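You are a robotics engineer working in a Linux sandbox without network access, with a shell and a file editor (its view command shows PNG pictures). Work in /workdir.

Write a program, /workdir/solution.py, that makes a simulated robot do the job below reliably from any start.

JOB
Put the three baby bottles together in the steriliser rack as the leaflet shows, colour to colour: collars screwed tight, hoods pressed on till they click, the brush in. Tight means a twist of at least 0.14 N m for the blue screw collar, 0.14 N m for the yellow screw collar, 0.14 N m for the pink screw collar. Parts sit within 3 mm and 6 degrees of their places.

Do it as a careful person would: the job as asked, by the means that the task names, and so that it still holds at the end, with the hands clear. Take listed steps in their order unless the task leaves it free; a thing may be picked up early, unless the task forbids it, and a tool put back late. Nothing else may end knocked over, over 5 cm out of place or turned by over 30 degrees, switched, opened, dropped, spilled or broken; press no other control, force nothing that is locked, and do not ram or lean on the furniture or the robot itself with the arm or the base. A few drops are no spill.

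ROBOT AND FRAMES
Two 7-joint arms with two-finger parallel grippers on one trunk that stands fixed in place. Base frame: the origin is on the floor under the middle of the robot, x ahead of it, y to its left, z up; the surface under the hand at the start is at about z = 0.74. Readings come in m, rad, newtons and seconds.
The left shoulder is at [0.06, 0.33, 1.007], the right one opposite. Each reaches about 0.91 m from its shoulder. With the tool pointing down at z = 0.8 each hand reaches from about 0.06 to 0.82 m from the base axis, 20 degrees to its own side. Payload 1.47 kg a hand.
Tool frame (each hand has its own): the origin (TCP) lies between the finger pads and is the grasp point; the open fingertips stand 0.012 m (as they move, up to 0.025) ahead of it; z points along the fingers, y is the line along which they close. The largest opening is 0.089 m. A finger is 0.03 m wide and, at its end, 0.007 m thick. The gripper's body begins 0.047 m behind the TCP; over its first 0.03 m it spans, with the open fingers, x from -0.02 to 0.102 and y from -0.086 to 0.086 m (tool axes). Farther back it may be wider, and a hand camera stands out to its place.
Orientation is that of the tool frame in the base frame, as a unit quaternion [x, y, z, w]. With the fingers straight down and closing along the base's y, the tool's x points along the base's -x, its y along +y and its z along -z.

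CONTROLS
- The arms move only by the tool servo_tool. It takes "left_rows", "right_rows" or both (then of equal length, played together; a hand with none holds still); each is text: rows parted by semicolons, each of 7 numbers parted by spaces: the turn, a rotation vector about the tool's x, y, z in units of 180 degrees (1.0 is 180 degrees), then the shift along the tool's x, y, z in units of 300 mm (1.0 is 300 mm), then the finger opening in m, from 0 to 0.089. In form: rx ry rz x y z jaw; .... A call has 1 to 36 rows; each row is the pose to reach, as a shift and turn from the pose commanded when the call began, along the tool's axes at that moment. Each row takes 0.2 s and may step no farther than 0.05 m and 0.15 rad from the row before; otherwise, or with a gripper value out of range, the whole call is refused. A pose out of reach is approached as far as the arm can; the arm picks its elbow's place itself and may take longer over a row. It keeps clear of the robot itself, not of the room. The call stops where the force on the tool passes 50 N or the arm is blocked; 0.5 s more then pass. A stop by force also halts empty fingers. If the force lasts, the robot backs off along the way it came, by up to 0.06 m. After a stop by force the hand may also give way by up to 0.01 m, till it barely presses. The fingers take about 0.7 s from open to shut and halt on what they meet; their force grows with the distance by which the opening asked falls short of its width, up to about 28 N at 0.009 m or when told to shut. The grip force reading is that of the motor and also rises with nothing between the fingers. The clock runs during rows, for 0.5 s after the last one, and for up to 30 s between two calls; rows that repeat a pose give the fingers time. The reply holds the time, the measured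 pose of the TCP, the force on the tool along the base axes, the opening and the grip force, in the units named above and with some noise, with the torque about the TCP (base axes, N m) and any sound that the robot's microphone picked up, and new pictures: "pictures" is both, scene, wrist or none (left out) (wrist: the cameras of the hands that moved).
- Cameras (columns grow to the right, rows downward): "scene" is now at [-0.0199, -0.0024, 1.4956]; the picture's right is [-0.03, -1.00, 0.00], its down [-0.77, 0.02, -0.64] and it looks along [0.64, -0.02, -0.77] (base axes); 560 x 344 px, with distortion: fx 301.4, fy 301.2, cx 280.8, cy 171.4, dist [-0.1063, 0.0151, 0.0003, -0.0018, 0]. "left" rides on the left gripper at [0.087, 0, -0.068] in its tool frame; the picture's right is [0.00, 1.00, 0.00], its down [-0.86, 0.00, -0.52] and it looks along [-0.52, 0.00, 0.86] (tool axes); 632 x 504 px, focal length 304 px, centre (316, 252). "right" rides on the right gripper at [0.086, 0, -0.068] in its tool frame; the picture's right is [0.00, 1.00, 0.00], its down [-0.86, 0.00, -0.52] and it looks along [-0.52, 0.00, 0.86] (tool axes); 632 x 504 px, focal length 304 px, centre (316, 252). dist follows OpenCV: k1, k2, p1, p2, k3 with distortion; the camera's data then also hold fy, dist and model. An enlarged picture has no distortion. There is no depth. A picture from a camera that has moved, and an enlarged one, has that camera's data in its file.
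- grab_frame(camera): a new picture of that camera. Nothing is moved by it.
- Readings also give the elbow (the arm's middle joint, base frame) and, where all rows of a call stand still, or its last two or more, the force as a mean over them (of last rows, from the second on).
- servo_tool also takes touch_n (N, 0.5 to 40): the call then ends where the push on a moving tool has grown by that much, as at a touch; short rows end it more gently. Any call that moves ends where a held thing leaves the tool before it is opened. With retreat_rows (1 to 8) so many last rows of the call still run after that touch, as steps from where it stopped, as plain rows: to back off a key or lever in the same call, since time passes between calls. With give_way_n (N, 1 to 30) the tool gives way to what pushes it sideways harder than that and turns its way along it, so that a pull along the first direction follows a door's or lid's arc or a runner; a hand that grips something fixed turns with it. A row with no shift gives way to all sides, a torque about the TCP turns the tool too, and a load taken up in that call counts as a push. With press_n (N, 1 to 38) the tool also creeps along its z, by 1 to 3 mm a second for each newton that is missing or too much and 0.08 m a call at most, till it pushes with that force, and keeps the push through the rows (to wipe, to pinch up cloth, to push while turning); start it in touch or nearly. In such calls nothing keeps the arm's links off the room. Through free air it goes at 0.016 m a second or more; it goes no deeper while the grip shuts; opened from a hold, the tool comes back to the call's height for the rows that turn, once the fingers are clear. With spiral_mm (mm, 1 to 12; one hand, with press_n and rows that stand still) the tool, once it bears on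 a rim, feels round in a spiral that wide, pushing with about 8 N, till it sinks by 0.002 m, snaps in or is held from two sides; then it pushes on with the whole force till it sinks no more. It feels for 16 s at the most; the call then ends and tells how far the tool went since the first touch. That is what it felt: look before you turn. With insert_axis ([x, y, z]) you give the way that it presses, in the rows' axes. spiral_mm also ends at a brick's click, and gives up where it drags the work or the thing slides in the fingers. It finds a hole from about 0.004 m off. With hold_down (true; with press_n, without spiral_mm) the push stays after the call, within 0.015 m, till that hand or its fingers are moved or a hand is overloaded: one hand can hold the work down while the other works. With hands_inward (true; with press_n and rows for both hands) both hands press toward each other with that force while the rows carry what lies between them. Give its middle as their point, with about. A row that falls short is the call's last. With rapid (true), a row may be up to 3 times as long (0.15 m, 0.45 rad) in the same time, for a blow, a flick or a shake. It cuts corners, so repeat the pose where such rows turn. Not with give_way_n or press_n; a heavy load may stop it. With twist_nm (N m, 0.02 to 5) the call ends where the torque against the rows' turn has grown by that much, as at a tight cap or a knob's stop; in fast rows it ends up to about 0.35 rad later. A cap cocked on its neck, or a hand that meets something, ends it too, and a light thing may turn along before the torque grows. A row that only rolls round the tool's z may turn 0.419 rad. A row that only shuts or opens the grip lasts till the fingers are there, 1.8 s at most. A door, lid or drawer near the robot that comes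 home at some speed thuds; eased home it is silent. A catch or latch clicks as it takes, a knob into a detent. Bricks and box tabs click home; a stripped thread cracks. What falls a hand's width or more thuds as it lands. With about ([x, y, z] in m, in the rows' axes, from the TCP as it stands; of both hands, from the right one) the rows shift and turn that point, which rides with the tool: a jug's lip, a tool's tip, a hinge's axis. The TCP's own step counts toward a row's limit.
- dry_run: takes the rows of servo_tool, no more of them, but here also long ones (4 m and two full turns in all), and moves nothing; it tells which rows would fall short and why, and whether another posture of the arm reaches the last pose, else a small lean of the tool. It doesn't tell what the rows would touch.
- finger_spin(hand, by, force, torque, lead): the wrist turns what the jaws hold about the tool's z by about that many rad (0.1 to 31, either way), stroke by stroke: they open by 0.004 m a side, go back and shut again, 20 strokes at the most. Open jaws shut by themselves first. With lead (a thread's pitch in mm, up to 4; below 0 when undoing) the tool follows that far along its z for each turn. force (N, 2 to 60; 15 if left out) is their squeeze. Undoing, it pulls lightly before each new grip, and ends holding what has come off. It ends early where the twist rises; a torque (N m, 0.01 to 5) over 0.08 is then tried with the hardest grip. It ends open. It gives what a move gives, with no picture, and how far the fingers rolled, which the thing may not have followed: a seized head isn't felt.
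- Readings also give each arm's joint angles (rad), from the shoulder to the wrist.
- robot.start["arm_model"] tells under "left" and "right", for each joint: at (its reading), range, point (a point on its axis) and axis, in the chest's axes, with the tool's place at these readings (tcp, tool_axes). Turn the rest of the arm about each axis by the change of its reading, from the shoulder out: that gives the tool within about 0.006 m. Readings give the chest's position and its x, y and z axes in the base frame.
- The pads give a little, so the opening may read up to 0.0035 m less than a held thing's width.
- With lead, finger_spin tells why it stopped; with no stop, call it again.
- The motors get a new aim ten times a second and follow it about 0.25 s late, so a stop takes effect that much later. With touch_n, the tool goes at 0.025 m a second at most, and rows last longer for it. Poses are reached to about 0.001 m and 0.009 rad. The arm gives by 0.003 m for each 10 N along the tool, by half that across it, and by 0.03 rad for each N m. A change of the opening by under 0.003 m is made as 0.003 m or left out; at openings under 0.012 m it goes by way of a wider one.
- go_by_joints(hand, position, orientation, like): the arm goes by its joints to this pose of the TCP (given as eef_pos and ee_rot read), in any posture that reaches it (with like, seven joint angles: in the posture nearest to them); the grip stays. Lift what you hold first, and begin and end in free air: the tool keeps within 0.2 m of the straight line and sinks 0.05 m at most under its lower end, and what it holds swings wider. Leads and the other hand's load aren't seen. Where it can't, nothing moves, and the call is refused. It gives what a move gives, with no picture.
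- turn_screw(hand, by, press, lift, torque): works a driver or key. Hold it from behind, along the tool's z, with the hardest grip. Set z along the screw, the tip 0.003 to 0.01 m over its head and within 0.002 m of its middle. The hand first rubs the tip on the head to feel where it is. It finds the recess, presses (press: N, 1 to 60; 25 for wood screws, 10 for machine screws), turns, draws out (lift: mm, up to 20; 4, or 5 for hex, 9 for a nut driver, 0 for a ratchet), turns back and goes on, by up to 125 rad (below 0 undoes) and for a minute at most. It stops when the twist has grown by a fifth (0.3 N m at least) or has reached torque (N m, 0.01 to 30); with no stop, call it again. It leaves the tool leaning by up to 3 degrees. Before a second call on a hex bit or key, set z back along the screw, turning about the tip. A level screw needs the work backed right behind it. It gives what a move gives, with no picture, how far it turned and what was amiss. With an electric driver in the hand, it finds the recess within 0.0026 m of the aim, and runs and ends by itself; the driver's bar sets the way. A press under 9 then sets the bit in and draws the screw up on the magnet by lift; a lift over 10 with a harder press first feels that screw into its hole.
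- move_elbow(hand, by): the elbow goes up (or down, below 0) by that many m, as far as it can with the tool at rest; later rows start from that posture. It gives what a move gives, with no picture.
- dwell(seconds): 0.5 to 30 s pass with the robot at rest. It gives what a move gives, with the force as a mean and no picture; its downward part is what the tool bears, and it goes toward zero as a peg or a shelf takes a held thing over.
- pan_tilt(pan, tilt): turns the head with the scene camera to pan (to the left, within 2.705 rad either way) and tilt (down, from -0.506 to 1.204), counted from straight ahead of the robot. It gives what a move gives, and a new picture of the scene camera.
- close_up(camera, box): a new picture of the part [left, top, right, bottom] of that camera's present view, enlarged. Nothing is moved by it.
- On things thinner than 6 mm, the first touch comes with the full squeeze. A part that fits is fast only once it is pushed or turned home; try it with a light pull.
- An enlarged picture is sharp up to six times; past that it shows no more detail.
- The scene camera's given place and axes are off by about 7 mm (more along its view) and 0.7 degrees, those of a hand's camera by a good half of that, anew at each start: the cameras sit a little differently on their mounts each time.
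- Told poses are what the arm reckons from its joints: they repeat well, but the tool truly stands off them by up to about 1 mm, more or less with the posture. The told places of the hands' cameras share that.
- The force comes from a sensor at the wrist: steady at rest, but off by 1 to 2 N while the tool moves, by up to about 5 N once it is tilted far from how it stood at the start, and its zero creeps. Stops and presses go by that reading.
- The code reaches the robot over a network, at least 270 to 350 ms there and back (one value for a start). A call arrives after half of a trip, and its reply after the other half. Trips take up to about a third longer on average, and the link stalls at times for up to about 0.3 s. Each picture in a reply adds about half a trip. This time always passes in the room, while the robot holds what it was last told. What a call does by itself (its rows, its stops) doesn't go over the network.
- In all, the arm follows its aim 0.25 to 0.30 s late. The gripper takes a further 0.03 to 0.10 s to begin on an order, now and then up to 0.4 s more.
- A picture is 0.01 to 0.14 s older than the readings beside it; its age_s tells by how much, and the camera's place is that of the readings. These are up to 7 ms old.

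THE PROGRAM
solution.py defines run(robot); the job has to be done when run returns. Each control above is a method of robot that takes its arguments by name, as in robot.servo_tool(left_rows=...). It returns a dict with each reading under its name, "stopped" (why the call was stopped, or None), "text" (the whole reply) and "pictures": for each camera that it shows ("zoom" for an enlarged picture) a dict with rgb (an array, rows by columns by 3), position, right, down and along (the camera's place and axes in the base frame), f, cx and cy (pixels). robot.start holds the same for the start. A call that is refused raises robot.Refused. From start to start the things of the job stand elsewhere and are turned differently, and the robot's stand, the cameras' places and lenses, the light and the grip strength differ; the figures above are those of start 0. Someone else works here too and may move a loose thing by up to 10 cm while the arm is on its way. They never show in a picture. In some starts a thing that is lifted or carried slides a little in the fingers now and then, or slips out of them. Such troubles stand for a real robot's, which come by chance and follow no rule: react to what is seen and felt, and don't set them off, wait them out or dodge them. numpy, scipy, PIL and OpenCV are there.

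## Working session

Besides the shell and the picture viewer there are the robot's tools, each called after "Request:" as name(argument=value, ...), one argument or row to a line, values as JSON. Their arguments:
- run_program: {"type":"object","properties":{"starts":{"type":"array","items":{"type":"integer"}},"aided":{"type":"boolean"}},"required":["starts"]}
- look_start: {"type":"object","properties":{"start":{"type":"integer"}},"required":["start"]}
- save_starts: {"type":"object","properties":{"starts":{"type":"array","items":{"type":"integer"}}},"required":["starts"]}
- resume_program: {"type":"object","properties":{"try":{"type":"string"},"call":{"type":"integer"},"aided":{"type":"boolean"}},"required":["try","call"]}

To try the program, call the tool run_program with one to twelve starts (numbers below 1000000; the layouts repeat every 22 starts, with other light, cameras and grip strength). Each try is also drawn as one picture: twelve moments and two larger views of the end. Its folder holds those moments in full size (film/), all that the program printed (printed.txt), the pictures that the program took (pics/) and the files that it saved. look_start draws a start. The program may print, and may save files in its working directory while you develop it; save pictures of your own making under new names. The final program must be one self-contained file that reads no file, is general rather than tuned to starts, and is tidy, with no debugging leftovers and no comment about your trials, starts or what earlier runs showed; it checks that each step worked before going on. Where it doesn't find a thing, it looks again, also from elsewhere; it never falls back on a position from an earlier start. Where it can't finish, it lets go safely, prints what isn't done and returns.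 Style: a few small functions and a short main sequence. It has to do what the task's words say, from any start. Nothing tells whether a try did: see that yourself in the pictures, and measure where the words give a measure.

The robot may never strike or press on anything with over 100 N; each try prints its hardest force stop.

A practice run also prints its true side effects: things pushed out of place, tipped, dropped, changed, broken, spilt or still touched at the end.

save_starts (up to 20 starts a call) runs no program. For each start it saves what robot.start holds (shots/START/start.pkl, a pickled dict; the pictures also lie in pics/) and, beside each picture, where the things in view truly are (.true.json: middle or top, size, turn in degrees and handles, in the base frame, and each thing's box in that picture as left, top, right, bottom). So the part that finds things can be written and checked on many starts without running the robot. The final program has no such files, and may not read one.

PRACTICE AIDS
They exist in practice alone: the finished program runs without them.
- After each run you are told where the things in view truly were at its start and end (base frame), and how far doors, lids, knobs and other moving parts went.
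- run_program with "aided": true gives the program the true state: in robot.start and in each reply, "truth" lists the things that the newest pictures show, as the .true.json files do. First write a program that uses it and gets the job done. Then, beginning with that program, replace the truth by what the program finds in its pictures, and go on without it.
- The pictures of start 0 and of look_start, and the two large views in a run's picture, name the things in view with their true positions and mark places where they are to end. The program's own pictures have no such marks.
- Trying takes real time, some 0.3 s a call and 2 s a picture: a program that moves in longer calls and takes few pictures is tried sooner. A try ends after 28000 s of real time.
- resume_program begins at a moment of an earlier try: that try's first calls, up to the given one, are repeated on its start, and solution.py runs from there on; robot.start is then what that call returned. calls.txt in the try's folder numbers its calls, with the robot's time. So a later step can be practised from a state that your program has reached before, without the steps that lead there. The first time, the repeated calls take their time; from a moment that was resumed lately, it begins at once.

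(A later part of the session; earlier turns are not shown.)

```bash
cd /workdir; cat src/a_base.py src/b_see.py
```

```text
"""Puts three baby bottles together in the steriliser rack, in the order of the leaflet.

The hand cameras find every part by fitting its outline. Each part is taken with a grasp that clears its
neighbours and lets it be set down upright, is measured again in the fingers, and is twisted gently into place.
Lengths are in metres and angles in radians unless noted; a pose is a 4 x 4 matrix in the base frame.
"""
import contextlib
import copy
import itertools
from collections import namedtuple

import cv2
import numpy as np
from scipy.optimize import least_squares
from scipy.spatial import KDTree
from scipy.spatial.transform import Rotation

# ---------------------------------------------------------------- geometry

X, Y, UP = np.eye(3)
inv, norm = np.linalg.inv, np.linalg.norm


def frame(R=np.eye(3), p=(0, 0, 0)):
    T = np.eye(4)
    T[:3, :3], T[:3, 3] = R, p
    return T


def turn(rotvec):
    return Rotation.from_rotvec(rotvec).as_matrix()


def rotvec(T):
    return Rotation.from_matrix(T[..., :3, :3]).as_rotvec()


def carry(T, points):
    return np.asarray(points) @ T[:3, :3].T + T[:3, 3]


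def moved(T, shift):
    return frame(T[:3, :3], T[:3, 3] + shift)


def spun(T, angle):
    """The pose turned about its own z."""
    return T @ frame(turn(UP * angle))


def stance(p, tilt=0., heading=0.):
    """A pose at p whose z leans from the vertical by tilt, toward heading."""
    return frame(turn(UP * heading) @ turn(Y * tilt), p)


def pointing(p, yaw=0., pitch=0.):
    """A tool pose at p that points down with the camera ahead, pitched forward and then yawed by so many degrees."""
    return stance(p, np.radians(-pitch), np.radians(yaw)) @ frame(np.diag([1, -1, -1]))


def backed(T, distance):
    return moved(T, -T[:3, 2] * distance)


def lean(T):
    return np.arccos(np.clip(T[..., 2, 2], -1, 1))


def balls(points, radius):
    return np.c_[points, np.full(len(points), radius)]


def corners(boxes):
    return np.array([corner for box in boxes for corner in itertools.product(*box.T)])


def wireframe(boxes, step=.006):
    """Points along the edges of boxes, each given as its low and its high corner."""
    lines = [np.linspace(a, b, int(norm(b - a) / step) + 2)
             for box in boxes for a, b in itertools.combinations(corners([box]), 2) if (a != b).sum() == 1]
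    return np.vstack(lines)


# ---------------------------------------------------------------- the things

class Shape:
    """A solid of revolution about z, from its outline as (height, radius) in mm.

    A third entry marks the stretch that starts there as clear or white, and so not to be seen by its colour.
    A translucent solid has tints: the places in the outline from which on its colour is deeper.
    """

    def __init__(self, *outline, tints=()):
        self.layers = [self] + [Shape((outline[i][0], 0), *outline[i:]) for i in tints]
        profile, looks = [], []
        for a, b in zip(outline, outline[1:]):
            n = int(np.hypot(b[0] - a[0], b[1] - a[1]) / 7) + 1
            profile += list(np.linspace(a[:2], b[:2], n, endpoint=False))
            looks += [(a[2:] == (), a[2:] == ('white',))] * n
        profile = np.array(profile + [outline[-1][:2]]) / 1000
        angles = np.arange(40) * np.pi / 20
        self.coloured, self.white = np.transpose(looks)
        self.height, self.radius = profile.max(0)
        self.mesh = self.revolve(profile, angles)
        self.faces = self.revolve((profile[1:] + profile[:-1]) / 2, angles + np.pi / 40)
        self.normals = self.revolve(np.diff(profile, axis=0)[:, ::-1] * [-1, 1], angles + np.pi / 40)
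        self.points = self.mesh[:, ::2].reshape(-1, 3)
        self.prisms = np.array([[[*[-max(r, s)] * 4, low], [*[max(r, s)] * 4, high]]
                                for (low, r), (high, s) in zip(profile, profile[1:]) if high > low])

    @staticmethod
    def revolve(profile, angles):
        z, r = profile[:, :1], profile[:, 1:]
        return np.stack([r * np.cos(angles), r * np.sin(angles), z + 0 * angles], -1)


SHAPES = {
    'brush': Shape((0, 0), (0, 14), (16, 14), (25, 8, 'white'), (76, 8, 'white'), (76, 11, 'white'), (112, 11, 'white'), (112, 0)),
    'bottle': Shape((0, 0, 'clear'), (0, 26, 'clear'), (5, 27.6), (30.7, 27.6, 'clear'), (66.7, 27.6),
                    (86.2, 27.6, 'clear'), (96, 20, 'clear'), (112, 20, 'clear'), (112, 17)),
    'vent': Shape((0, 0), (0, 2.5), (3, 4), (46, 4), (55, 17), (58.5, 17), (58.5, 20.3), (62.3, 20.3), (62.3, 8.8),
                  (73.5, 8.8), (75, 7.3), (75, 0)),
    'teat': Shape((0, 0), (0, 19), (1.5, 20), (4, 19), (4, 14.8), (14.4, 14.8), (19.4, 14.2), (24.9, 10.7), (29.5, 5.7),
                  (39.5, 5.7), (42, 3), (42, 0)),
    'collar': Shape((0, 21.6), (0, 26.3), (22, 26.7), (23, 25.7), (23, 21.5), (29, 21.5), (29, 16.3), (21, 16.3),
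                    (21, 21.6), (0, 21.6)),
    'hood': Shape((0, 0), (0, 24.7), (25, 25.1), (39.7, 18.4), (43, 9), (43, 0), tints=(2, 3)),
    'ring': Shape((0, 28.3), (0, 32), (28, 32), (28, 28.3), (0, 28.3)),
    'socket': Shape((0, 18), (18, 18), (18, 15)),
    'peg': Shape((0, 9), (45, 9), (45, 0)),
}
SHAPES['ring'].prisms[:, 1, -1] += .01  # a seated bottle's lower band cannot be told from the ring, so it counts as hidden
# The ways each kind comes to rest: its tilt in degrees, and where its colour shows most (off the axis, height).
RESTS = {'brush': [(0, 0, .01), (88, 0, .01)],
         'bottle': [(0, .012, .018), (180, .012, .076), (90, 0, .025), (90, 0, .045), (90, 0, .07)],
         'vent': [(0, 0, .058), (74, 0, .055), (140, 0, .058)],
         'teat': [(0, 0, .013), (25, 0, .013), (111, 0, .013)],
         'collar': [(0, 0, .014), (180, 0, .014), (25, 0, .014), (90, 0, .014), (155, 0, .014)],
         'hood': [(0, 0, .019), (180, 0, .019), (25, 0, .019), (90, 0, .019)]}
# Lowest and highest hue in degrees, and least saturation.
HUES = {'pink': (-38, 2, .25), 'orange': (25, 39.5, .36), 'yellow': (39.5, 60, .38), 'green': (115, 168, .1),
        'teal': (166, 194, .27), 'blue': (198, 230, .32)}
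TABLE, BOARD_TOP, RACK_TOP = .74, .752, .76
BOARD, PLATE = np.array([.16, .4]), np.array([.0625, .135])  # half sizes
PEGS, WALL = [[-.105, y, 0] for y in (.201, .273, .345)], .6  # from the board's middle
SOCKET = np.array([.06, -.0475, 0])  # from the rack's middle ring, like the slots
SLOTS = {'pink': -.095, 'yellow': 0., 'blue': .095}
PLACES = [*SLOTS, 'socket']
OWN_COLOURS = {'brush': 'teal', 'vent': 'teal', 'teat': 'orange'}
# The leaflet's steps, and the height of each part's foot over the rack's plate once a step is done.
JOBS = [('brush', 'socket')] + list(itertools.product(['bottle', 'vent', 'teat', 'collar', 'screwing', 'hood', 'pressing'],
                                                      ['yellow', 'pink', 'blue']))
SEATS = {'brush': 0, 'bottle': 0, 'vent': .0535, 'teat': .116, 'collar': .1055, 'hood': .1235}
SOFT = ('teat', 'hood')
FASTENINGS = {'collar': 'screwing', 'hood': 'pressing'}
THREAD, PITCH = .006, .003


class Part(namedtuple('Part', 'kind colour pose')):
    """A thing with the pose of its foot."""

    @property
    def shape(self):
        return SHAPES[self.kind]

    @property
    def middle(self):
        return carry(self.pose, UP * self.shape.height / 2)

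    @property
    def points(self):
        return carry(self.pose, self.shape.points)

    @property
    def top(self):
        return self.points[:, 2].max()

    @property
    def name(self):
        return self.kind if self.kind in OWN_COLOURS else f'{self.colour} {self.kind}'

    @property
    def flat(self):
        return np.sin(lean(self.pose)) < .01

    def at(self, pose):
        return self._replace(pose=pose)

    def end_on(self, eye):
        """Whether the part is one whose colours do not show from the eye, because that lies near its axis."""
        x, y, z = carry(inv(self.pose), eye)
        return not self.shape.coloured.all() and np.hypot(x, y) < .34 * (z - self.shape.height / 2)

# ---------------------------------------------------------------- the gripper

CAMERA = frame(np.array([[0, 1, 0], [-.8555, 0, -.5178], [-.5178, 0, .8555]]).T, [.0865, 0, -.068])
LENS = frame(turn([-.0025, -.0008, .0012]), [.00012, .00005, -.00085])
FINGER_EDGES = np.array([[10, 0, 10.53, -10, 0, 10.53], [-14.22, -.12, 5, -14.22, -.12, -18], [16, 6.72, 7, 16, 6.72, 0],
                         [9, 12.89, -3, 9, 12.89, -18], [14, 6, 11.41, 14, 2.5, 11.41]]) / 1000
WIDE = .089


def fingertip(width):
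    """How far the fingertips stand ahead of the TCP at this opening."""
    return np.sqrt(.055 ** 2 - (width / 2 - .009) ** 2) - .03


def gripper_boxes(width, slack=0., inset=.008):
    """The gripper as boxes in the tool frame, the camera last.

    slack adds what the fingers sweep as they close, and inset is the room left for the links that lean inward.
    """
    tip, inner, outer = fingertip(width), width / 2, width / 2 + slack
    knuckle = .049 + .037 * (2 * outer / WIDE) ** .8
    finger = np.array([[-.016, inner, tip - .042, .016, outer + .007, tip],
                       [-.009, inner, tip - .042, .009, outer + .013, tip - .008],
                       [-.017, max(0, inner - inset), -.05, .017, outer + .019, tip - .038],
                       [-.009, inner, -.085, .009, knuckle, tip - .05]])
    body = [[-.024, -.052, -.08, .024, .052, -.047], [-.037, -.052, -.19, .037, .052, -.08],
            [-.056, -.018, -.12, 0, .018, -.08], [.03, -.008, -.125, .075, .008, -.088],
            [.069, -.015, -.103, .109, .015, -.061]]
    return np.vstack([finger, finger[:, [0, 4, 2, 3, 1, 5]] * [1, -1, 1, 1, -1, 1], body]).reshape(-1, 2, 3)


# ---------------------------------------------------------------- seeing

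def sample(image, pixels):
    u = (pixels - .5).astype(np.float32)
    return cv2.remap(image, u[..., 0], u[..., 1], cv2.INTER_LINEAR, borderMode=cv2.BORDER_CONSTANT)


def peak(gain, offsets):
    """Where the gain peaks along each line, to a fraction of a pixel."""
    near = np.abs(offsets - offsets[gain.argmax(1), None]) < 1.6
    weight = np.maximum(gain - gain.max(1, keepdims=True) / 2, 0) * near + 1e-9
    return (weight * offsets).sum(1) / weight.sum(1)


def white_balance(rgb):
    """Gains that turn the commonest light colour, the table's, to grey."""
    pixels = rgb[::4, ::4].reshape(-1, 3) + 1.
    pixels = pixels[(pixels.min(1) > 70) & (pixels.max(1) < 250)]
    tints, tint = np.log(pixels[:, ::2] / pixels[:, 1:2]), np.array([.03, -.06])
    for radius in (.25, .12, .06, .04):
        near = np.abs(tints - tint).max(1) < radius
        tint = np.median(tints[near], 0) if near.any() else tint
    return np.exp(-np.array([tint[0], 0, tint[1]], np.float32))


def find_mount(picture, width):
    """The camera's true place on the gripper, from the outline of the open fingers in its picture."""
    def pixel(points, error):
        q = (points - CAMERA[:3, 3] - error[:3]) @ CAMERA[:3, :3] @ turn(error[3:])
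        return q[..., :2] / q[..., 2:] * picture['f'] + [picture['cx'], picture['cy']]

    points = np.linspace(FINGER_EDGES[:, :3], FINGER_EDGES[:, 3:], 12).reshape(-1, 3) + Y * width / 2
    along = points + np.tile(FINGER_EDGES[:, 3:] - FINGER_EDGES[:, :3], (12, 1)) * .01
    inside = 0 * points + [.003, width / 2 + .005, -.006]
    points, along, inside = (np.vstack([a, a * [1, -1, 1]]) for a in (points, along, inside))
    error, grey = np.zeros(6), picture['rgb'].max(2).astype(np.float32)
    u = pixel(points, error)
    n = (pixel(along, error) - u)[:, ::-1] * [1, -1]
    n *= (np.sign(((u - pixel(inside, error)) * n).sum(1)) / norm(n, axis=1))[:, None]
    shifts = np.array(list(itertools.product(np.linspace(-.011, .011, 23), repeat=3)))
    dark, u = cv2.GaussianBlur(np.clip(grey, 35, 75), (0, 0), 2), pixel(points - shifts[:, None], error)
    error[:3] = shifts[(sample(dark, u + 3 * n) - sample(dark, u - 3 * n)).mean(1).argmax()]
    for reach in (6, 4, 4):
        u, offsets = pixel(points, error), np.arange(-reach, reach + .01, .25)
        lines = sample(grey, u[:, None] + n[:, None] * offsets[:, None])
        rise = np.maximum(lines[:, 6:] - lines[:, :-6], 0) * (lines[:, :-6] < 70)
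        edge, found = u + n * peak(rise, offsets[3:-3])[:, None], rise.max(1) > 15
        error = least_squares(lambda e: np.r_[((pixel(points, e) - edge) * n).sum(1) * found / .4, e / .004],
                              error, loss='soft_l1', x_scale=.001).x
    return frame(CAMERA[:3, :3] @ turn(error[3:]), CAMERA[:3, 3] + error[:3]) @ LENS


OCTAGON = np.array([X, Y, (X + Y) / 2 ** .5, (X - Y) / 2 ** .5, UP]).T


def hidden(eye, points, boxes):
    """Which of the lines from the eye to the points pass through one of the boxes."""
    cuts = (boxes - eye) / (points - eye + 1e-12)[:, None, None]
    enter, leave = cuts.min(2).max(2), cuts.max(2).min(2)
    return ((enter < leave) & (leave > 0) & (enter < .98)).any(1)


class View:
    """A picture of a hand camera with its colour masks. Its things and screens (pose, boxes) hide what lies behind."""

    def __init__(self, picture, tcp, width, mount, gains):
        axes = np.array([picture['right'], picture['down'], picture['along']]).T
        self.tool = frame(Rotation.from_matrix(axes @ CAMERA[:3, :3].T).as_matrix(), tcp)
        self.axes, self.eye = (self.tool @ mount)[:3, :3], (self.tool @ mount)[:3, 3]
        self.focal, self.centre = picture['f'], np.array([picture['cx'], picture['cy']])
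        self.size = np.array(picture['rgb'].shape[1::-1])
        self.things, self.screens = [], [(self.tool, gripper_boxes(width, inset=0)[:-2])]
        self.rgb = cv2.GaussianBlur(picture['rgb'].astype(np.float32), (0, 0), .7) * gains / 255
        hue, saturation, value = cv2.split(cv2.cvtColor(self.rgb, cv2.COLOR_RGB2HSV))
        hue, saturation = (hue + 60) % 360 - 60, saturation * (saturation * value > .05)
        self.masks = {colour: ((hue > low) & (hue <= high) & (saturation > least)) * np.uint8(255)
                      for colour, (low, high, least) in HUES.items()}
        self.open = np.full(hue.shape, 255, np.uint8)
        for box in self.screens[0][1]:
            hull = cv2.convexHull(self.pixel(carry(self.tool, corners([box]))).astype(np.int32))
            cv2.fillConvexPoly(self.open, hull, 0)

    def pixel(self, points):
        q = (points - self.eye) @ self.axes
        return q[..., :2] / np.maximum(q[..., 2:], .008) * self.focal + self.centre

    def among(self, things, point):
        """The same view, in which the things near the point hide what lies behind them."""
        view = copy.copy(self)
        view.things = [thing for thing in things if norm((thing.middle - point)[:2]) < .25]
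        return view

    def shows(self, points, part=None):
        """Which of the points, those of the part, lie in the picture and before every screen and every other thing."""
        u = self.pixel(points)
        shown = ((u > 5) & (u < self.size - 5)).all(1)
        for pose, boxes in self.screens:
            shown &= ~hidden(carry(inv(pose), self.eye), carry(inv(pose), points), boxes)
        for thing in self.things if part else []:
            inside = thing.shape.radius <= part.shape.radius and part.middle[2] < thing.top < part.top + .01
            if not inside or norm((thing.middle - part.middle)[:2]) > .02:
                shown &= ~hidden(*(carry(inv(thing.pose), p) @ OCTAGON for p in (self.eye, points)), thing.shape.prisms)
        return shown


def outline(part, shape, view):
    """The outline of a layer of the part's coloured surface in a view: points, outward normals and lengths in pixels."""
    mesh = carry(part.pose, shape.mesh)
    u = view.pixel(mesh)
    low, high = (np.clip(c, 0, view.size).astype(int) for c in (u.min((0, 1)) - 4, u.max((0, 1)) + 5))
    facing = ((carry(inv(part.pose), view.eye) - shape.faces) * shape.normals).sum(-1) > 0
    front = facing & shape.coloured[:, None]
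    if (high - low).min() < 6 or not front.any() or part.end_on(view.eye):
        return np.zeros((0, 3)), np.zeros((0, 2)), np.zeros(0)
    drawn, a = np.zeros((high - low)[::-1], np.uint8), ((u - low - .5) * 16).astype(np.int32)
    b = np.roll(a, -1, 1)
    for faces, shade in (front, 255), (facing & shape.white[:, None], 128):
        for quad in np.stack([a[:-1], b[:-1], b[1:], a[1:]], 2)[faces]:
            cv2.fillConvexPoly(drawn, quad, shade, cv2.LINE_8, 4)
    rims, flanks = np.diff(front, axis=0, prepend=False, append=False), front != np.roll(front, 1, 1)
    starts, ends = np.vstack([mesh[rims], mesh[:-1][flanks]]), np.vstack([np.roll(mesh, -1, 1)[rims], mesh[1:][flanks]])
    points, n = (starts + ends) / 2, (view.pixel(ends) - view.pixel(starts))[:, ::-1] * [1, -1]
    length = norm(n, axis=1) + 1e-9
    n /= length[:, None]
    side = sample(drawn, view.pixel(points)[:, None] - low + n[:, None] * [[-1.8], [1.8]]) @ [1., -1.]
    keep = (np.abs(side) > 180) & (length > .3) & view.shows(points, part)
    return points[keep], n[keep] * np.sign(side[keep, None]), length[keep]


Edges = namedtuple('Edges', 'view points normals length miss found scale')


def edges(parts, views, reach):
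    """For each part and view, how far outside the outline the colour's edge lies (miss), searched within reach."""
    for part, view in itertools.product(parts, views):
        points, n, length = map(np.concatenate, zip(*(outline(part, layer, view) for layer in part.shape.layers)))
        if len(points):
            scale = view.focal / ((points.mean(0) - view.eye) @ view.axes[:, 2])
            span = np.clip(reach * scale, 3, 40)
            offsets = np.arange(-span - 2, span + 2.01, .5)
            lines = view.pixel(points)[:, None] + n[:, None] * offsets[:, None]
            mask, rgb, offsets = sample(view.masks[part.colour], lines) / 255, sample(view.rgb, lines), offsets[4:-4]
            if len(part.shape.layers) > 1:
                tint = rgb @ np.cos(np.radians(np.mean(HUES[part.colour][:2]) - np.array([0, 120, 240])))
                gain = np.maximum(tint[:, 3:-5] - tint[:, 5:-3], 0) * (tint[:, :-8] > 0)
            else:
                gain = norm(rgb[:, 5:-3] - rgb[:, 3:-5], axis=2) * np.maximum(mask[:, :-8] - mask[:, 8:], 0)
            gain /= 1 + (offsets / span) ** 2
            yield Edges(view, points, n, length / scale, (peak(gain, offsets) + .28) / scale, gain.max(1) > .012, scale)


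# How far a fit may be expected to shift along and turn about x, y and z, and the reaches of its rounds.
FREE, RESTING = (.01, .01, .01, .3, .3, .3), (.01, .01, .002, .2, .2, .2)
STANDING, SEATED = (.005, .005, .0001, .0002, .0002, .05), (.002, .002, .002, .005, .005, .02)
HELD, SLIPPED = (.001, .0002, .001, .003, .008, .003), (.004, .0003, .004, .005, .12, .005)
STACKED = (.004, .004, .001, .0002, .0002, .03)
COARSE, FINE = (.012, .008, .005), (.005, .003, .002, .0015)
# The agreements from which a part counts as found anew and as seen where it was expected, and below which as gone.
SURE, LIKELY, GONE = .4, .3, .33


def fit(parts, views, doubt, reaches=FINE, about=None):
    """The motion that takes the parts' outlines onto the edges of their colours; doubt counts in the frame about."""
    about = frame(p=np.mean([part.middle for part in parts], 0)) if about is None else about
    prior, total, motion, axes = np.diag(1 / np.square(doubt)), np.zeros(6), np.eye(4), about[:3, :3].T
    if len(parts) == 1:  # a round part's spin about its own axis does not show, so it is left as it is
        prior[3:, 3:] += np.outer(*[axes @ parts[0].pose[:3, 2]] * 2) * 1e9
    for reach in reaches:
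        pivot, rows = carry(motion, about[:3, 3]), [np.zeros((0, 9))]
        for e in edges([part.at(motion @ part.pose) for part in parts], views, reach):
            steps = np.stack([a + 0 * e.points for a in axes] + [np.cross(a, e.points - pivot) for a in axes])
            slopes = ((e.view.pixel(e.points + steps * 1e-4) - e.view.pixel(e.points)) * e.normals).sum(-1) / 1e-4
            noise = np.full(len(e.miss), max(.0003, .5 / e.scale))
            rows.append(np.c_[slopes.T / e.scale, e.miss, e.length * e.found / .004, noise])
        rows, step = np.vstack(rows), np.zeros(6)
        slopes, (miss, weight, noise) = rows[:, :6], rows[:, 6:].T
        for share in (1, .5, .25):
            w = weight / noise ** 2 / (1 + ((miss - slopes @ step) / np.maximum(noise, reach * share)) ** 2) ** 2
            step = np.linalg.solve(slopes.T * w @ slopes + prior, slopes.T * w @ miss - prior @ total)
        total += step
        motion = frame(turn(step[3:] @ axes), pivot + step[:3] @ axes) @ moved(motion, -pivot)
    return motion


def fitted(part, views, *how):
    return part.at(fit([part], views, *how) @ part.pose)


def agreement(parts, views, default=0.):
    """The share of the outlines in sight that lies on edges of their colours; default if next to nothing is in sight."""
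    hit, seen = .02 * default, .02
    for e in edges(parts, views, .002):
        seen += e.length.sum()
        hit += (e.length * e.found / (1 + (e.miss / max(1 / e.scale, .0007)) ** 4)).sum()
    return hit / seen


def track(parts, views, doubt, about=None):
    """The agreement and the motion of the better of a narrow and a wide fit."""
    motions = [fit(parts, views, doubt, reaches, about) for reaches in (FINE, COARSE + FINE)]
    scores = [agreement([part.at(motion @ part.pose) for part in parts], views) for motion in motions]
    return max(scores), motions[np.argmax(scores)]


def votes(views, colour, points):
    """For each point of a grid, the share of the views open to it that show the colour there."""
    hits = seen = np.zeros(points.shape[:-1], np.float32)
    for view in views:
        u = view.pixel(points)
        hits, seen = hits + sample(view.masks[colour] & view.open, u) / 255, seen + sample(view.open, u) / 255
    return hits / (seen + .5)


def level_grid(z):
    x, y = np.meshgrid(np.arange(.2, 1.05, .004), np.arange(-.7, .8, .004), indexing='ij')
    return np.stack([x, y, z + 0 * x], -1).astype(np.float32)


def spots(views, colour):
    """Places near the table where most views show the colour, the clearest first."""
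    share = np.max([votes(views, colour, level_grid(z)) for z in np.arange(TABLE + .008, TABLE + .06, .008)], 0)
    share = cv2.GaussianBlur((share ** 3).astype(np.float32), (0, 0), 4.5)
    tops = (share > .02) & (share == cv2.dilate(share, np.ones((7, 7), np.uint8)))
    return level_grid(0)[tops][np.argsort(-share[tops])]
```

```bash
cd /workdir; cat src/c_find.py src/d_arms.py
```

```text
# ---------------------------------------------------------------- finding

def rings(rack):
    return [Part('ring', colour, rack @ frame(p=Y * offset)) for colour, offset in SLOTS.items()]


def kinds_of(colour):
    return [kind for kind in RESTS if OWN_COLOURS.get(kind, colour if colour in SLOTS else None) == colour]


def best(pairs, count=None):
    return sorted(pairs, key=lambda pair: -pair[0])[:count]


def same(a, b):
    return a.kind == b.kind and norm(a.middle - b.middle) < .012


def sits(part, seat):
    """Whether the part is in its seat, as nearly as a picture tells."""
    x, y, z = part.middle - seat.middle
    return np.hypot(x, y) < .0045 and z < .009 and lean(part.pose) < .14


def overlap(a, b):
    """Whether two guesses explain the same patch of colour."""
    a, b = (carry(part.pose, part.shape.faces[part.shape.coloured, ::4].reshape(-1, 3)) for part in (a, b))
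    return (norm(a[:, None] - b, axis=2).min(1) < .008).mean() > .2


def nearest(views, point, count=4):
    """The views that see the point from closest by."""
    return sorted((v for v in views if v.shows(point[None])[0]), key=lambda v: norm(v.eye - point))[:count]


def find_board(views):
    """The pose of the green board's top, its y along the long side, or None."""
    grid = level_grid(BOARD_TOP)
    green = cv2.morphologyEx((votes(views, 'green', grid) > .5).astype(np.uint8), cv2.MORPH_OPEN, np.ones((3, 3)))
    if green.sum() < 5000:
        return None
    patch = max(cv2.findContours(green, cv2.RETR_EXTERNAL, cv2.CHAIN_APPROX_NONE)[0], key=cv2.contourArea)[:, 0]
    middle, size, angle = cv2.minAreaRect(grid[patch[:, 1], patch[:, 0], :2] * 1000)
    if np.abs(np.sort(size) / 1000 - BOARD * 2).max() < .03:
        return stance([*np.divide(middle, 1000), BOARD_TOP], 0, np.radians((angle + 45) % 90 - 45))


def find_leaflet(views, board):
    """Points on the leaflet, which leans behind the board; the three bottles drawn on it mark its middle."""
    slope = board @ stance([.176, 0, TABLE - BOARD_TOP], np.radians(30))
    y, z = np.meshgrid(np.arange(-.15, .2, .002), np.arange(.025, .11, .002))
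    drawn = np.prod([votes(views, colour, carry(slope, np.stack([0 * y, y + offset / 3, z], -1))).mean(0) + .02
                     for colour, offset in SLOTS.items()], 0)
    middle = y[0, drawn >= drawn.max() * .9]
    y, z = np.meshgrid(np.arange(middle.min() - .215, middle.max() + .225, .012), np.arange(0, .32, .012))
    return carry(slope, np.stack([0 * y, y, z], -1)).reshape(-1, 3)


def find_rack(views, found, last):
    """The pose of the foot of the rack's middle ring, its y toward the blue one, or None."""
    poses = [stance((a + b) / 2 + UP * RACK_TOP, 0, np.arctan2(*(b - a)[1::-1]) - np.pi / 2)
             for a, b in itertools.product(found['pink'], found['blue']) if abs(norm(b - a) - 2 * SLOTS['blue']) < .04]
    poses = [fit(rings(pose), views, STANDING, COARSE + FINE) @ pose for pose in poses + [last] if pose is not None]
    for score, pose in best([(agreement(rings(pose), views), pose) for pose in poses], 1):
        if score > .25:
            return stance([*pose[:2, 3], RACK_TOP], 0, rotvec(pose)[2])


class Scene:
    """What is known of the table: the fixed things, the rack, the jobs done and the loose parts.

    tried holds the tool poses that were used since a job last went well.
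    """

    def __init__(self):
        self.board = self.rack = self.leaflet = None
        self.done, self.loose, self.tried = set(), [], []

    def without(self, parts):
        scene = copy.copy(self)
        scene.loose = [other for other in self.loose if not any(other is part for part in parts)]
        return scene

    def seat(self, kind, slot):
        """The part in its place in the rack."""
        place = [0, SLOTS[slot], SEATS[kind]] if slot in SLOTS else SOCKET
        sunk = THREAD if kind == 'collar' and ('screwing', slot) in self.done else 0
        return Part(kind, OWN_COLOURS.get(kind, slot), self.rack @ frame(p=place - UP * sunk))

    def stack(self, slot):
        """The ring or the socket, and the parts in it from the bottom up."""
        base = [ring for ring in rings(self.rack) if ring.colour == slot] or [Part('socket', None, self.rack @ frame(p=SOCKET))]
        return base + [self.seat(kind, slot) for kind in SEATS if (kind, slot) in self.done]

    def landmarks(self):
        """The rings, the bottles in them and the topmost parts on those."""
        return [part for stack in map(self.stack, SLOTS) for part in stack[:2] + stack[2:][-1:]]

    def move_rack(self, motion):
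        pose = motion @ self.rack
        self.rack = stance([*pose[:2, 3], RACK_TOP], 0, rotvec(pose)[2])

    def things(self, part=None):
        """Everything that stands on the table, apart from the part: what it is stacked with, and the rest."""
        pegs = [Part('peg', None, self.board @ frame(p=place)) for place in PEGS]
        own, rest = [thing for slot in PLACES for thing in self.stack(slot)], self.loose + pegs
        if part is None:
            return [], own + rest
        near = [norm((thing.middle - part.middle)[:2]) < .02 for thing in own]
        rest += [thing for thing, is_near in zip(own, near) if not is_near]
        own = [thing for thing, is_near in zip(own, near) if is_near]
        return [[thing for thing in group if not same(thing, part)] for group in (own, rest)]

    def canopy(self):
        """The height of the tallest loose part."""
        return max([RACK_TOP] + [part.top for part in self.loose])

    def ground(self, points, margin=0.):
        """The height of the table, the board or the rack's plate under each point."""
        on_board = (np.abs(carry(inv(self.board), points)[..., :2]) < BOARD + margin).all(-1)
        on_rack = (np.abs(carry(inv(self.rack), points)[..., :2] - [.022, 0]) < PLATE + margin).all(-1)
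        return np.where(on_rack, RACK_TOP, np.where(on_board, BOARD_TOP, TABLE))

    def gap(self, part, margin=0.):
        points = part.points
        return (points[:, 2] - self.ground(points, margin)).min()

    def settled(self, part, eye):
        """The part slid along the line of sight till it rests on the ground, if it nearly does."""
        gap, ray = self.gap(part), part.middle - eye
        return part.at(moved(part.pose, -ray * gap / ray[2])) if abs(gap) < .005 else part

    def slot_under(self, point):
        """The ring or the socket over which the point lies, or None."""
        return next((slot for slot in PLACES if norm((self.stack(slot)[0].middle - point)[:2]) < .025), None)

    def score(self, part, views):
        """How well the part agrees with the views, and with resting on the ground unless it lies on a stack."""
        astray = 0 if self.slot_under(part.middle) else max(self.gap(part, .004), -self.gap(part, -.004)) - .002
        return agreement([part], views) - np.clip(30 * astray, 0, .2) + .12 * part.flat

    def explain(self, kind, colour, spot, views, flat):
        """The score and the pose of the best guess at a part over the spot: one that stands flat, or one that lies."""
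        tried = []
        for tilt, aside, height in (rest for rest in RESTS[kind] if flat == (rest[0] % 180 == 0)):
            for heading in np.arange(0, 360, 30 if not flat else 60 if aside else 360):
                part = Part(kind, colour, stance(spot, *np.radians([tilt, heading])) @ frame(p=[aside, 0, -height]))
                part = part.at(moved(part.pose, -UP * self.gap(part, -.004)))
                part = fitted(part, views[:3], STANDING if flat else RESTING, COARSE)
                tried.append((self.score(part, views), part))
        tried = [fitted(part, views, STANDING if flat else FREE, COARSE[-1:] + FINE) for _, part in best(tried, 3)]
        return best([(self.score(part, views), part) for part in tried], 1)

    def candidates(self, colour, spot, views):
        views, found = nearest(views, spot + UP * (BOARD_TOP + .02)), []
        for flat in (True, False):
            if not any(score > .82 for score, _ in found):
                found += [pair for kind in kinds_of(colour) for pair in self.explain(kind, colour, spot, views, flat)]
        return found

    def may_hold_part(self, spot):
        """Whether the spot lies on the table, off the leaflet and outside the rack's rings."""
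        return (abs(carry(inv(self.board), spot)[1]) < .585 and norm((self.leaflet - spot)[:, :2], axis=1).min() > .012
                and all(norm((ring.pose[:3, 3] - spot)[:2]) > .03 for ring in rings(self.rack)))

    def wanted(self, part):
        """How many parts like this one have yet to be seated."""
        return sum(job[0] == part.kind and job not in self.done and self.seat(*job).colour == part.colour for job in JOBS)

    def find_parts(self, views, found):
        """Finds the loose parts anew; those that still lie as they did need no search."""
        pairs = []
        for part in self.loose:
            near = nearest(views, part.middle)
            part = fitted(part, near, STANDING if part.flat else FREE)
            pairs.append((self.score(part, near), part))
        kept = [part for score, part in pairs if score > .65]
        for colour, places in found.items():
            for spot in filter(self.may_hold_part, places):
                if all(norm((part.points - spot)[:, :2], axis=1).min() > .015 for part in kept if part.colour == colour):
                    pairs += self.candidates(colour, spot, views)
        self.loose = []
        for score, part in best(pairs):
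            alike = [other for other in self.loose if other.colour == part.colour]
            room = sum(other.kind == part.kind for other in alike) < self.wanted(part)
            if score > SURE and room and not any(overlap(part, other) for other in alike):
                self.loose.append(part)

    def on_stack(self, kind, slot, views):
        """The part as the views show it in or about its seat, and how well they agree."""
        seat = self.seat(kind, slot)
        views = [view.among(self.things()[1], seat.middle) for view in nearest(views, seat.middle)]
        if kind == 'brush':  # the socket hides the knob's outline, but not its colour
            return seat, votes(views, seat.colour, carry(seat.pose, seat.shape.faces[seat.shape.coloured])).max()
        (score, motion), askew = (track([seat], views, doubt) for doubt in (SEATED, FREE))
        if askew[0] > score + (.02 if kind == 'vent' else .15):  # a vent's flat disc looks much the same askew
            score, motion = askew
        part = seat.at(motion @ seat.pose)
        return part, agreement([part], views, 1)

    def check_stack(self, slot, views):
        """Takes back the steps whose parts do not top the stack as they should; one that sits askew is loose again."""
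        for seat in self.stack(slot)[:0:-1]:
            part, score = self.on_stack(seat.kind, slot, views)
            if score > GONE and sits(part, seat):
                break
            if score > GONE and (FASTENINGS.get(seat.kind), slot) in self.done:
                self.done.remove((FASTENINGS[seat.kind], slot))
                break
            self.done -= {job for job in JOBS[JOBS.index((seat.kind, slot)):] if job[1] == slot}
            if score > SURE:
                self.loose.append(part)
                break

    def find_on_stacks(self, views):
        """Looks on the stacks for the parts that are missing from the table."""
        for kind, slot in filter(None, map(self.next_for, PLACES)):
            if kind in SEATS and sum(part.name == self.seat(kind, slot).name for part in self.loose) < self.wanted(self.seat(kind, slot)):
                part, score = self.on_stack(kind, slot, views)
                if score > SURE and sits(part, self.seat(kind, slot)):
                    self.done.add((kind, slot))
                elif score > SURE and not any(same(part, other) for other in self.loose):
                    self.loose.append(part)

    def next_for(self, slot):
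        return next((job for job in JOBS if job[1] == slot and job not in self.done), None)

    def update(self, views):
        """Takes in a survey of the table; tells whether the board and the rack were found."""
        if self.board is None:
            self.board = find_board(views)
        found = {colour: spots(views, colour) for colour in HUES if colour != 'green'}
        rack = find_rack(views, found, self.rack)
        if self.board is None or rack is None:
            return False
        self.rack, self.leaflet = rack, find_leaflet(views, self.board)
        for slot in PLACES:
            if all(self.slot_under(part.middle) != slot for part in self.loose):
                self.check_stack(slot, views)
        self.find_parts(views, found)
        self.find_on_stacks(views)
        return True
# ---------------------------------------------------------------- the arms

class Trouble(Exception):
    """A step did not go as planned."""


WRIST = .25  # how far the wrist lies behind the TCP


def strain(joints):
    """How awkward postures are: twisted, stretched, folded, or with the wrist straight or bent backward."""
    elbow, wrist = joints[..., 3], joints[..., 5]
    excess = 2 * np.maximum([1 - elbow, elbow - 2.5, .4 - np.abs(wrist)], 0).sum(0)
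    possible = (np.abs(joints[..., 4::2]) < 2.4).all(-1) & (elbow > .62)
    return np.where(possible, joints ** 2 @ [0, 0, .3, 0, .08, 0, .08] + excess + .8 * (wrist < 0), np.inf)


class Arm:
    """The kinematics of one arm, for many postures at once."""

    def __init__(self, start, name):
        model, chest = start['arm_model'][name], frame(np.transpose(start['chest axes']), start['chest position'])
        self.zero, self.limits = np.array(model['at']), np.transpose(model['range'])
        self.pivots, axes = carry(chest, model['point']), model['axis'] @ chest[:3, :3].T
        self.axes = axes / norm(axes, axis=1, keepdims=True)
        self.tool = chest @ frame(Rotation.from_matrix(np.transpose(model['tool_axes'])).as_matrix(), model['tcp'])
        self.shoulder, self.side = self.pivots[0], np.sign(self.pivots[0, 1])

    def forward(self, joints):
        """The tool's poses, and a point on each joint's axis with its direction."""
        T, pivots, axes = np.tile(np.eye(4), (len(joints), 1, 1)), [], []
        for pivot, axis, angle in zip(self.pivots, self.axes, (joints - self.zero).T):
            pivots.append(T[:, :3, :3] @ pivot + T[:, :3, 3])
            axes.append(T[:, :3, :3] @ axis)
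            T[:, :3, :3] = T[:, :3, :3] @ turn(axis * angle[:, None])
            T[:, :3, 3] = pivots[-1] - T[:, :3, :3] @ pivot
        return T @ self.tool, np.stack(pivots, 1), np.stack(axes, 1)

    def approach(self, goals, joints):
        """Postures with the elbow up, sought from the given ones, and whether each reaches its goal."""
        free = np.ones((len(goals), 7), bool)
        for left in range(18, 0, -1):
            tools, pivots, axes = self.forward(joints)
            error = np.c_[4 * (goals - tools)[:, :3, 3], rotvec(goals[:, :3, :3] @ tools[:, :3, :3].transpose(0, 2, 1))]
            slopes = np.dstack([4 * np.cross(axes, tools[:, None, :3, 3] - pivots), axes]) * free[..., None]
            pull = -joints * np.eye(7)[2] * .3 * (left > 8)
            weights = np.linalg.solve(slopes.transpose(0, 2, 1) @ slopes + .003 * np.eye(6),
                                      (error - (slopes * pull[..., None]).sum(1))[..., None])
            step = pull + (slopes @ weights)[..., 0]
            joints = joints + step / np.maximum(1, 2 * np.abs(step).max(1, keepdims=True))
            joints[:, 6] = (joints[:, 6] + np.pi) % (2 * np.pi) - np.pi
            within = np.clip(joints[:, :6], self.limits[0, :6] + .13, self.limits[1, :6] - .13)
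            free[:, :6] &= (within == joints[:, :6]) | (left > 8)
            joints[:, :6] = within
        return joints, norm(error, axis=1) < .008

    def solve(self, goals):
        """The easiest posture for each goal and its strain, which is infinite where the goal is out of reach."""
        way = goals[:, :3, 3] - WRIST * goals[:, :3, 2] - self.shoulder
        turned = np.outer(np.arctan2(way[:, 1], way[:, 0]) * self.axes[0, 2], np.eye(7)[0])
        joints, reached = zip(*(self.approach(goals, turned + [0, .3, 0, 2, 0, wrist, 0]) for wrist in (1.2, -1.2)))
        strains = np.where(reached, strain(np.array(joints)), np.inf)
        return np.array(joints)[strains.argmin(0), np.arange(len(goals))], strains.min(0)

    def links(self, joints):
        """Balls (x, y, z, radius) that cover the arm from the shoulder to the wrist."""
        tools, pivots, axes = self.forward(joints)
        shoulder, elbow, wrist, flange = (pivots[:, i, None] for i in (1, 3, 5, 6))
        forearm = axes[:, 4, None] * (axes[:, 4, None] * (elbow - wrist)).sum(-1, keepdims=True)
        centres = np.hstack([shoulder + (elbow - shoulder) * [[.33], [.67], [1]], wrist + forearm * [[.8], [.6], [.4], [.2]],
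                             wrist + axes[:, 5, None] * [[-.035], [.035]],
                             flange - tools[:, None, :3, 2] * [[.04], [.085]]])
        return np.dstack([centres, 0 * centres[..., 0] + [.08, .08, .11, .1, .08, .075, .06, .055, .055, .05, .055]])

    def body(self, tool, joints, width):
        """Balls that cover the arm and its gripper."""
        return np.vstack([self.links(joints[None])[0], balls(carry(tool, wireframe(gripper_boxes(width), .01)), .002)])


def steps(start, goals, stride, swing):
    """Poses from start through the goals, no farther apart than stride and swing."""
    path = []
    for a, b in zip([start, *goals], goals):
        spin, shift = rotvec(inv(a) @ b), (b - a)[:3, 3]
        count = int(max(norm(shift) / stride, norm(spin) / swing)) + 1
        path += [moved(a @ frame(turn(spin * share)), shift * share) for share in np.arange(1, count + 1) / count]
    return path


def close(a, b, distance, angle):
    return norm((a - b)[:3, 3]) < distance and norm(rotvec(inv(a) @ b)) < angle


class Hand(Arm):
    """An arm with its gripper and camera.

    aim and jaw are the commanded pose and opening, and engaged tells whether the fingers are down among the things.
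    held is the carried part in the tool frame, span its width where it is gripped, and origin the part as it lay before.
    """

    def __init__(self, rig, name):
        super().__init__(rig.state, name)
        self.rig, self.name, self.jaw, self.span, self.held, self.origin = rig, name, WIDE, 0, None, None
        self.aim, self.rest, self.engaged = self.pose, pointing([.3, .38 * self.side, 1.06]), False
        picture = rig.state['pictures'][name]
        self.mount, self.gains = find_mount(picture, self.width), white_balance(picture['rgb'])

    def read(self, key):
        return np.array(self.rig.state[f'{self.name}_{key}'])

    pose = property(lambda self: frame(Rotation.from_quat(self.read('ee_rot')).as_matrix(), self.read('eef_pos')))
    joints = property(lambda self: self.read('joint angles'))
    width = property(lambda self: float(self.read('grip_width')))
    other = property(lambda self: self.rig.hands[self is self.rig.hands[0]])

    def boxes(self):
        """The gripper and what it carries, as boxes in the tool frame."""
        load = [[self.held.points.min(0), self.held.points.max(0)]] if self.held else []
        return np.array([*gripper_boxes(max(self.width, self.jaw)), *load])

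    def posture(self, goal):
        return self.solve(goal[None])[0][0]

    def route(self, start, end, goal):
        """The poses that the tool passes on its way to the goal as the joints turn evenly from start to end."""
        path = self.forward(np.linspace(start, end, 21))[0]
        legs = inv(path[:-1]) @ path[1:]
        count = int(20 * max(norm(rotvec(legs), axis=1).max() / .135, norm(legs[:, :3, 3], axis=1).max() / .042)) + 2
        return [*self.forward(np.linspace(start, end, count))[0][1:-1], goal]

    def beeline(self, goal):
        """Poses on the straight line to the goal, turning the way that the joints allow."""
        path = np.array(self.route(self.joints, self.posture(goal), goal))
        path[:, :3, 3] = np.linspace(self.aim[:3, 3], goal[:3, 3], len(path) + 1)[1:]
        return path

    def move(self, *goals, **options):
        return self.rig.play({self: goals}, **options)

    def grip(self, jaw):
        self.jaw, aim = jaw, self.aim
        self.move(aim)
        self.aim = aim

    def swing(self, goal, posture):
        """Goes by the joints to the goal in this posture; tells whether the arm found a way."""
        try:
            self.rig.call('go_by_joints', hand=self.name, position=goal[:3, 3].tolist(), like=posture.tolist(),
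                          orientation=Rotation.from_matrix(goal[:3, :3]).as_quat().tolist())
        except self.rig.robot.Refused:
            return False
        if stopped := self.arrive(goal):
            raise Trouble(stopped)
        return True

    def arrive(self, goal):
        """Takes note of how a move to the goal has ended, and returns why it was stopped, if it was.

        A hand that is shut on something fixed gives way to it, but is still commanded to the goal.
        """
        stopped, braced = self.rig.state['stopped'], self.engaged and not self.jaw and not self.held
        self.aim = goal if not stopped and (braced or close(self.pose, goal, .0012, .015)) else self.pose
        if stopped and 'left the tool' in stopped:
            self.held = None
            raise Trouble(stopped)
        return stopped

    def view(self):
        """The picture that came with the last move."""
        return View(self.rig.state['pictures'][self.name], self.read('eef_pos'), self.width, self.mount, self.gains)


class Rig:
    """The robot with its two hands, its latest readings and the number of snaps that it has heard."""

    def __init__(self, robot):
        self.robot, self.state, self.snaps = robot, robot.start, 0
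        self.hands = Hand(self, 'left'), Hand(self, 'right')

    def call(self, control, **arguments):
        self.state = getattr(self.robot, control)(**arguments)
        self.snaps += 'snap' in self.state['text'].partition('heard')[2]

    def play(self, goals, look=False, wait=0, stride=.048, swing=.148, **limits):
        """Takes each hand through its goals. Tells whether one of the limits stopped it; any other stop is a trouble."""
        paths = {hand: steps(hand.aim, poses, stride, swing) for hand, poses in goals.items()}
        count = max(map(len, paths.values())) + wait + look
        paths = {hand: np.array(path + path[-1:] * (count - len(path))) for hand, path in paths.items()}
        while count:
            turned = np.max([norm(rotvec(inv(hand.aim) @ path), axis=1) for hand, path in paths.items()], 0)
            n = min(36, count, *np.flatnonzero(turned > 3))
            rows = {f'{hand.name}_rows': ';'.join(' '.join(f'{v:.6f}' for v in [*rotvec(T) / np.pi, *T[:3, 3] / .3, hand.jaw])
                                                  for T in inv(hand.aim) @ path[:n]) for hand, path in paths.items()}
            self.call('servo_tool', pictures='wrist' if look and n == count else 'none', **rows, **limits)
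            stopped = [hand.arrive(path[n - 1]) for hand, path in paths.items()][0]
            if stopped and not limits:
                raise Trouble(stopped)
            if stopped or any(not close(hand.aim, path[n - 1], .03, .3) for hand, path in paths.items()):
                return bool(stopped)
            paths, count = {hand: path[n:] for hand, path in paths.items()}, count - n
        return False
```

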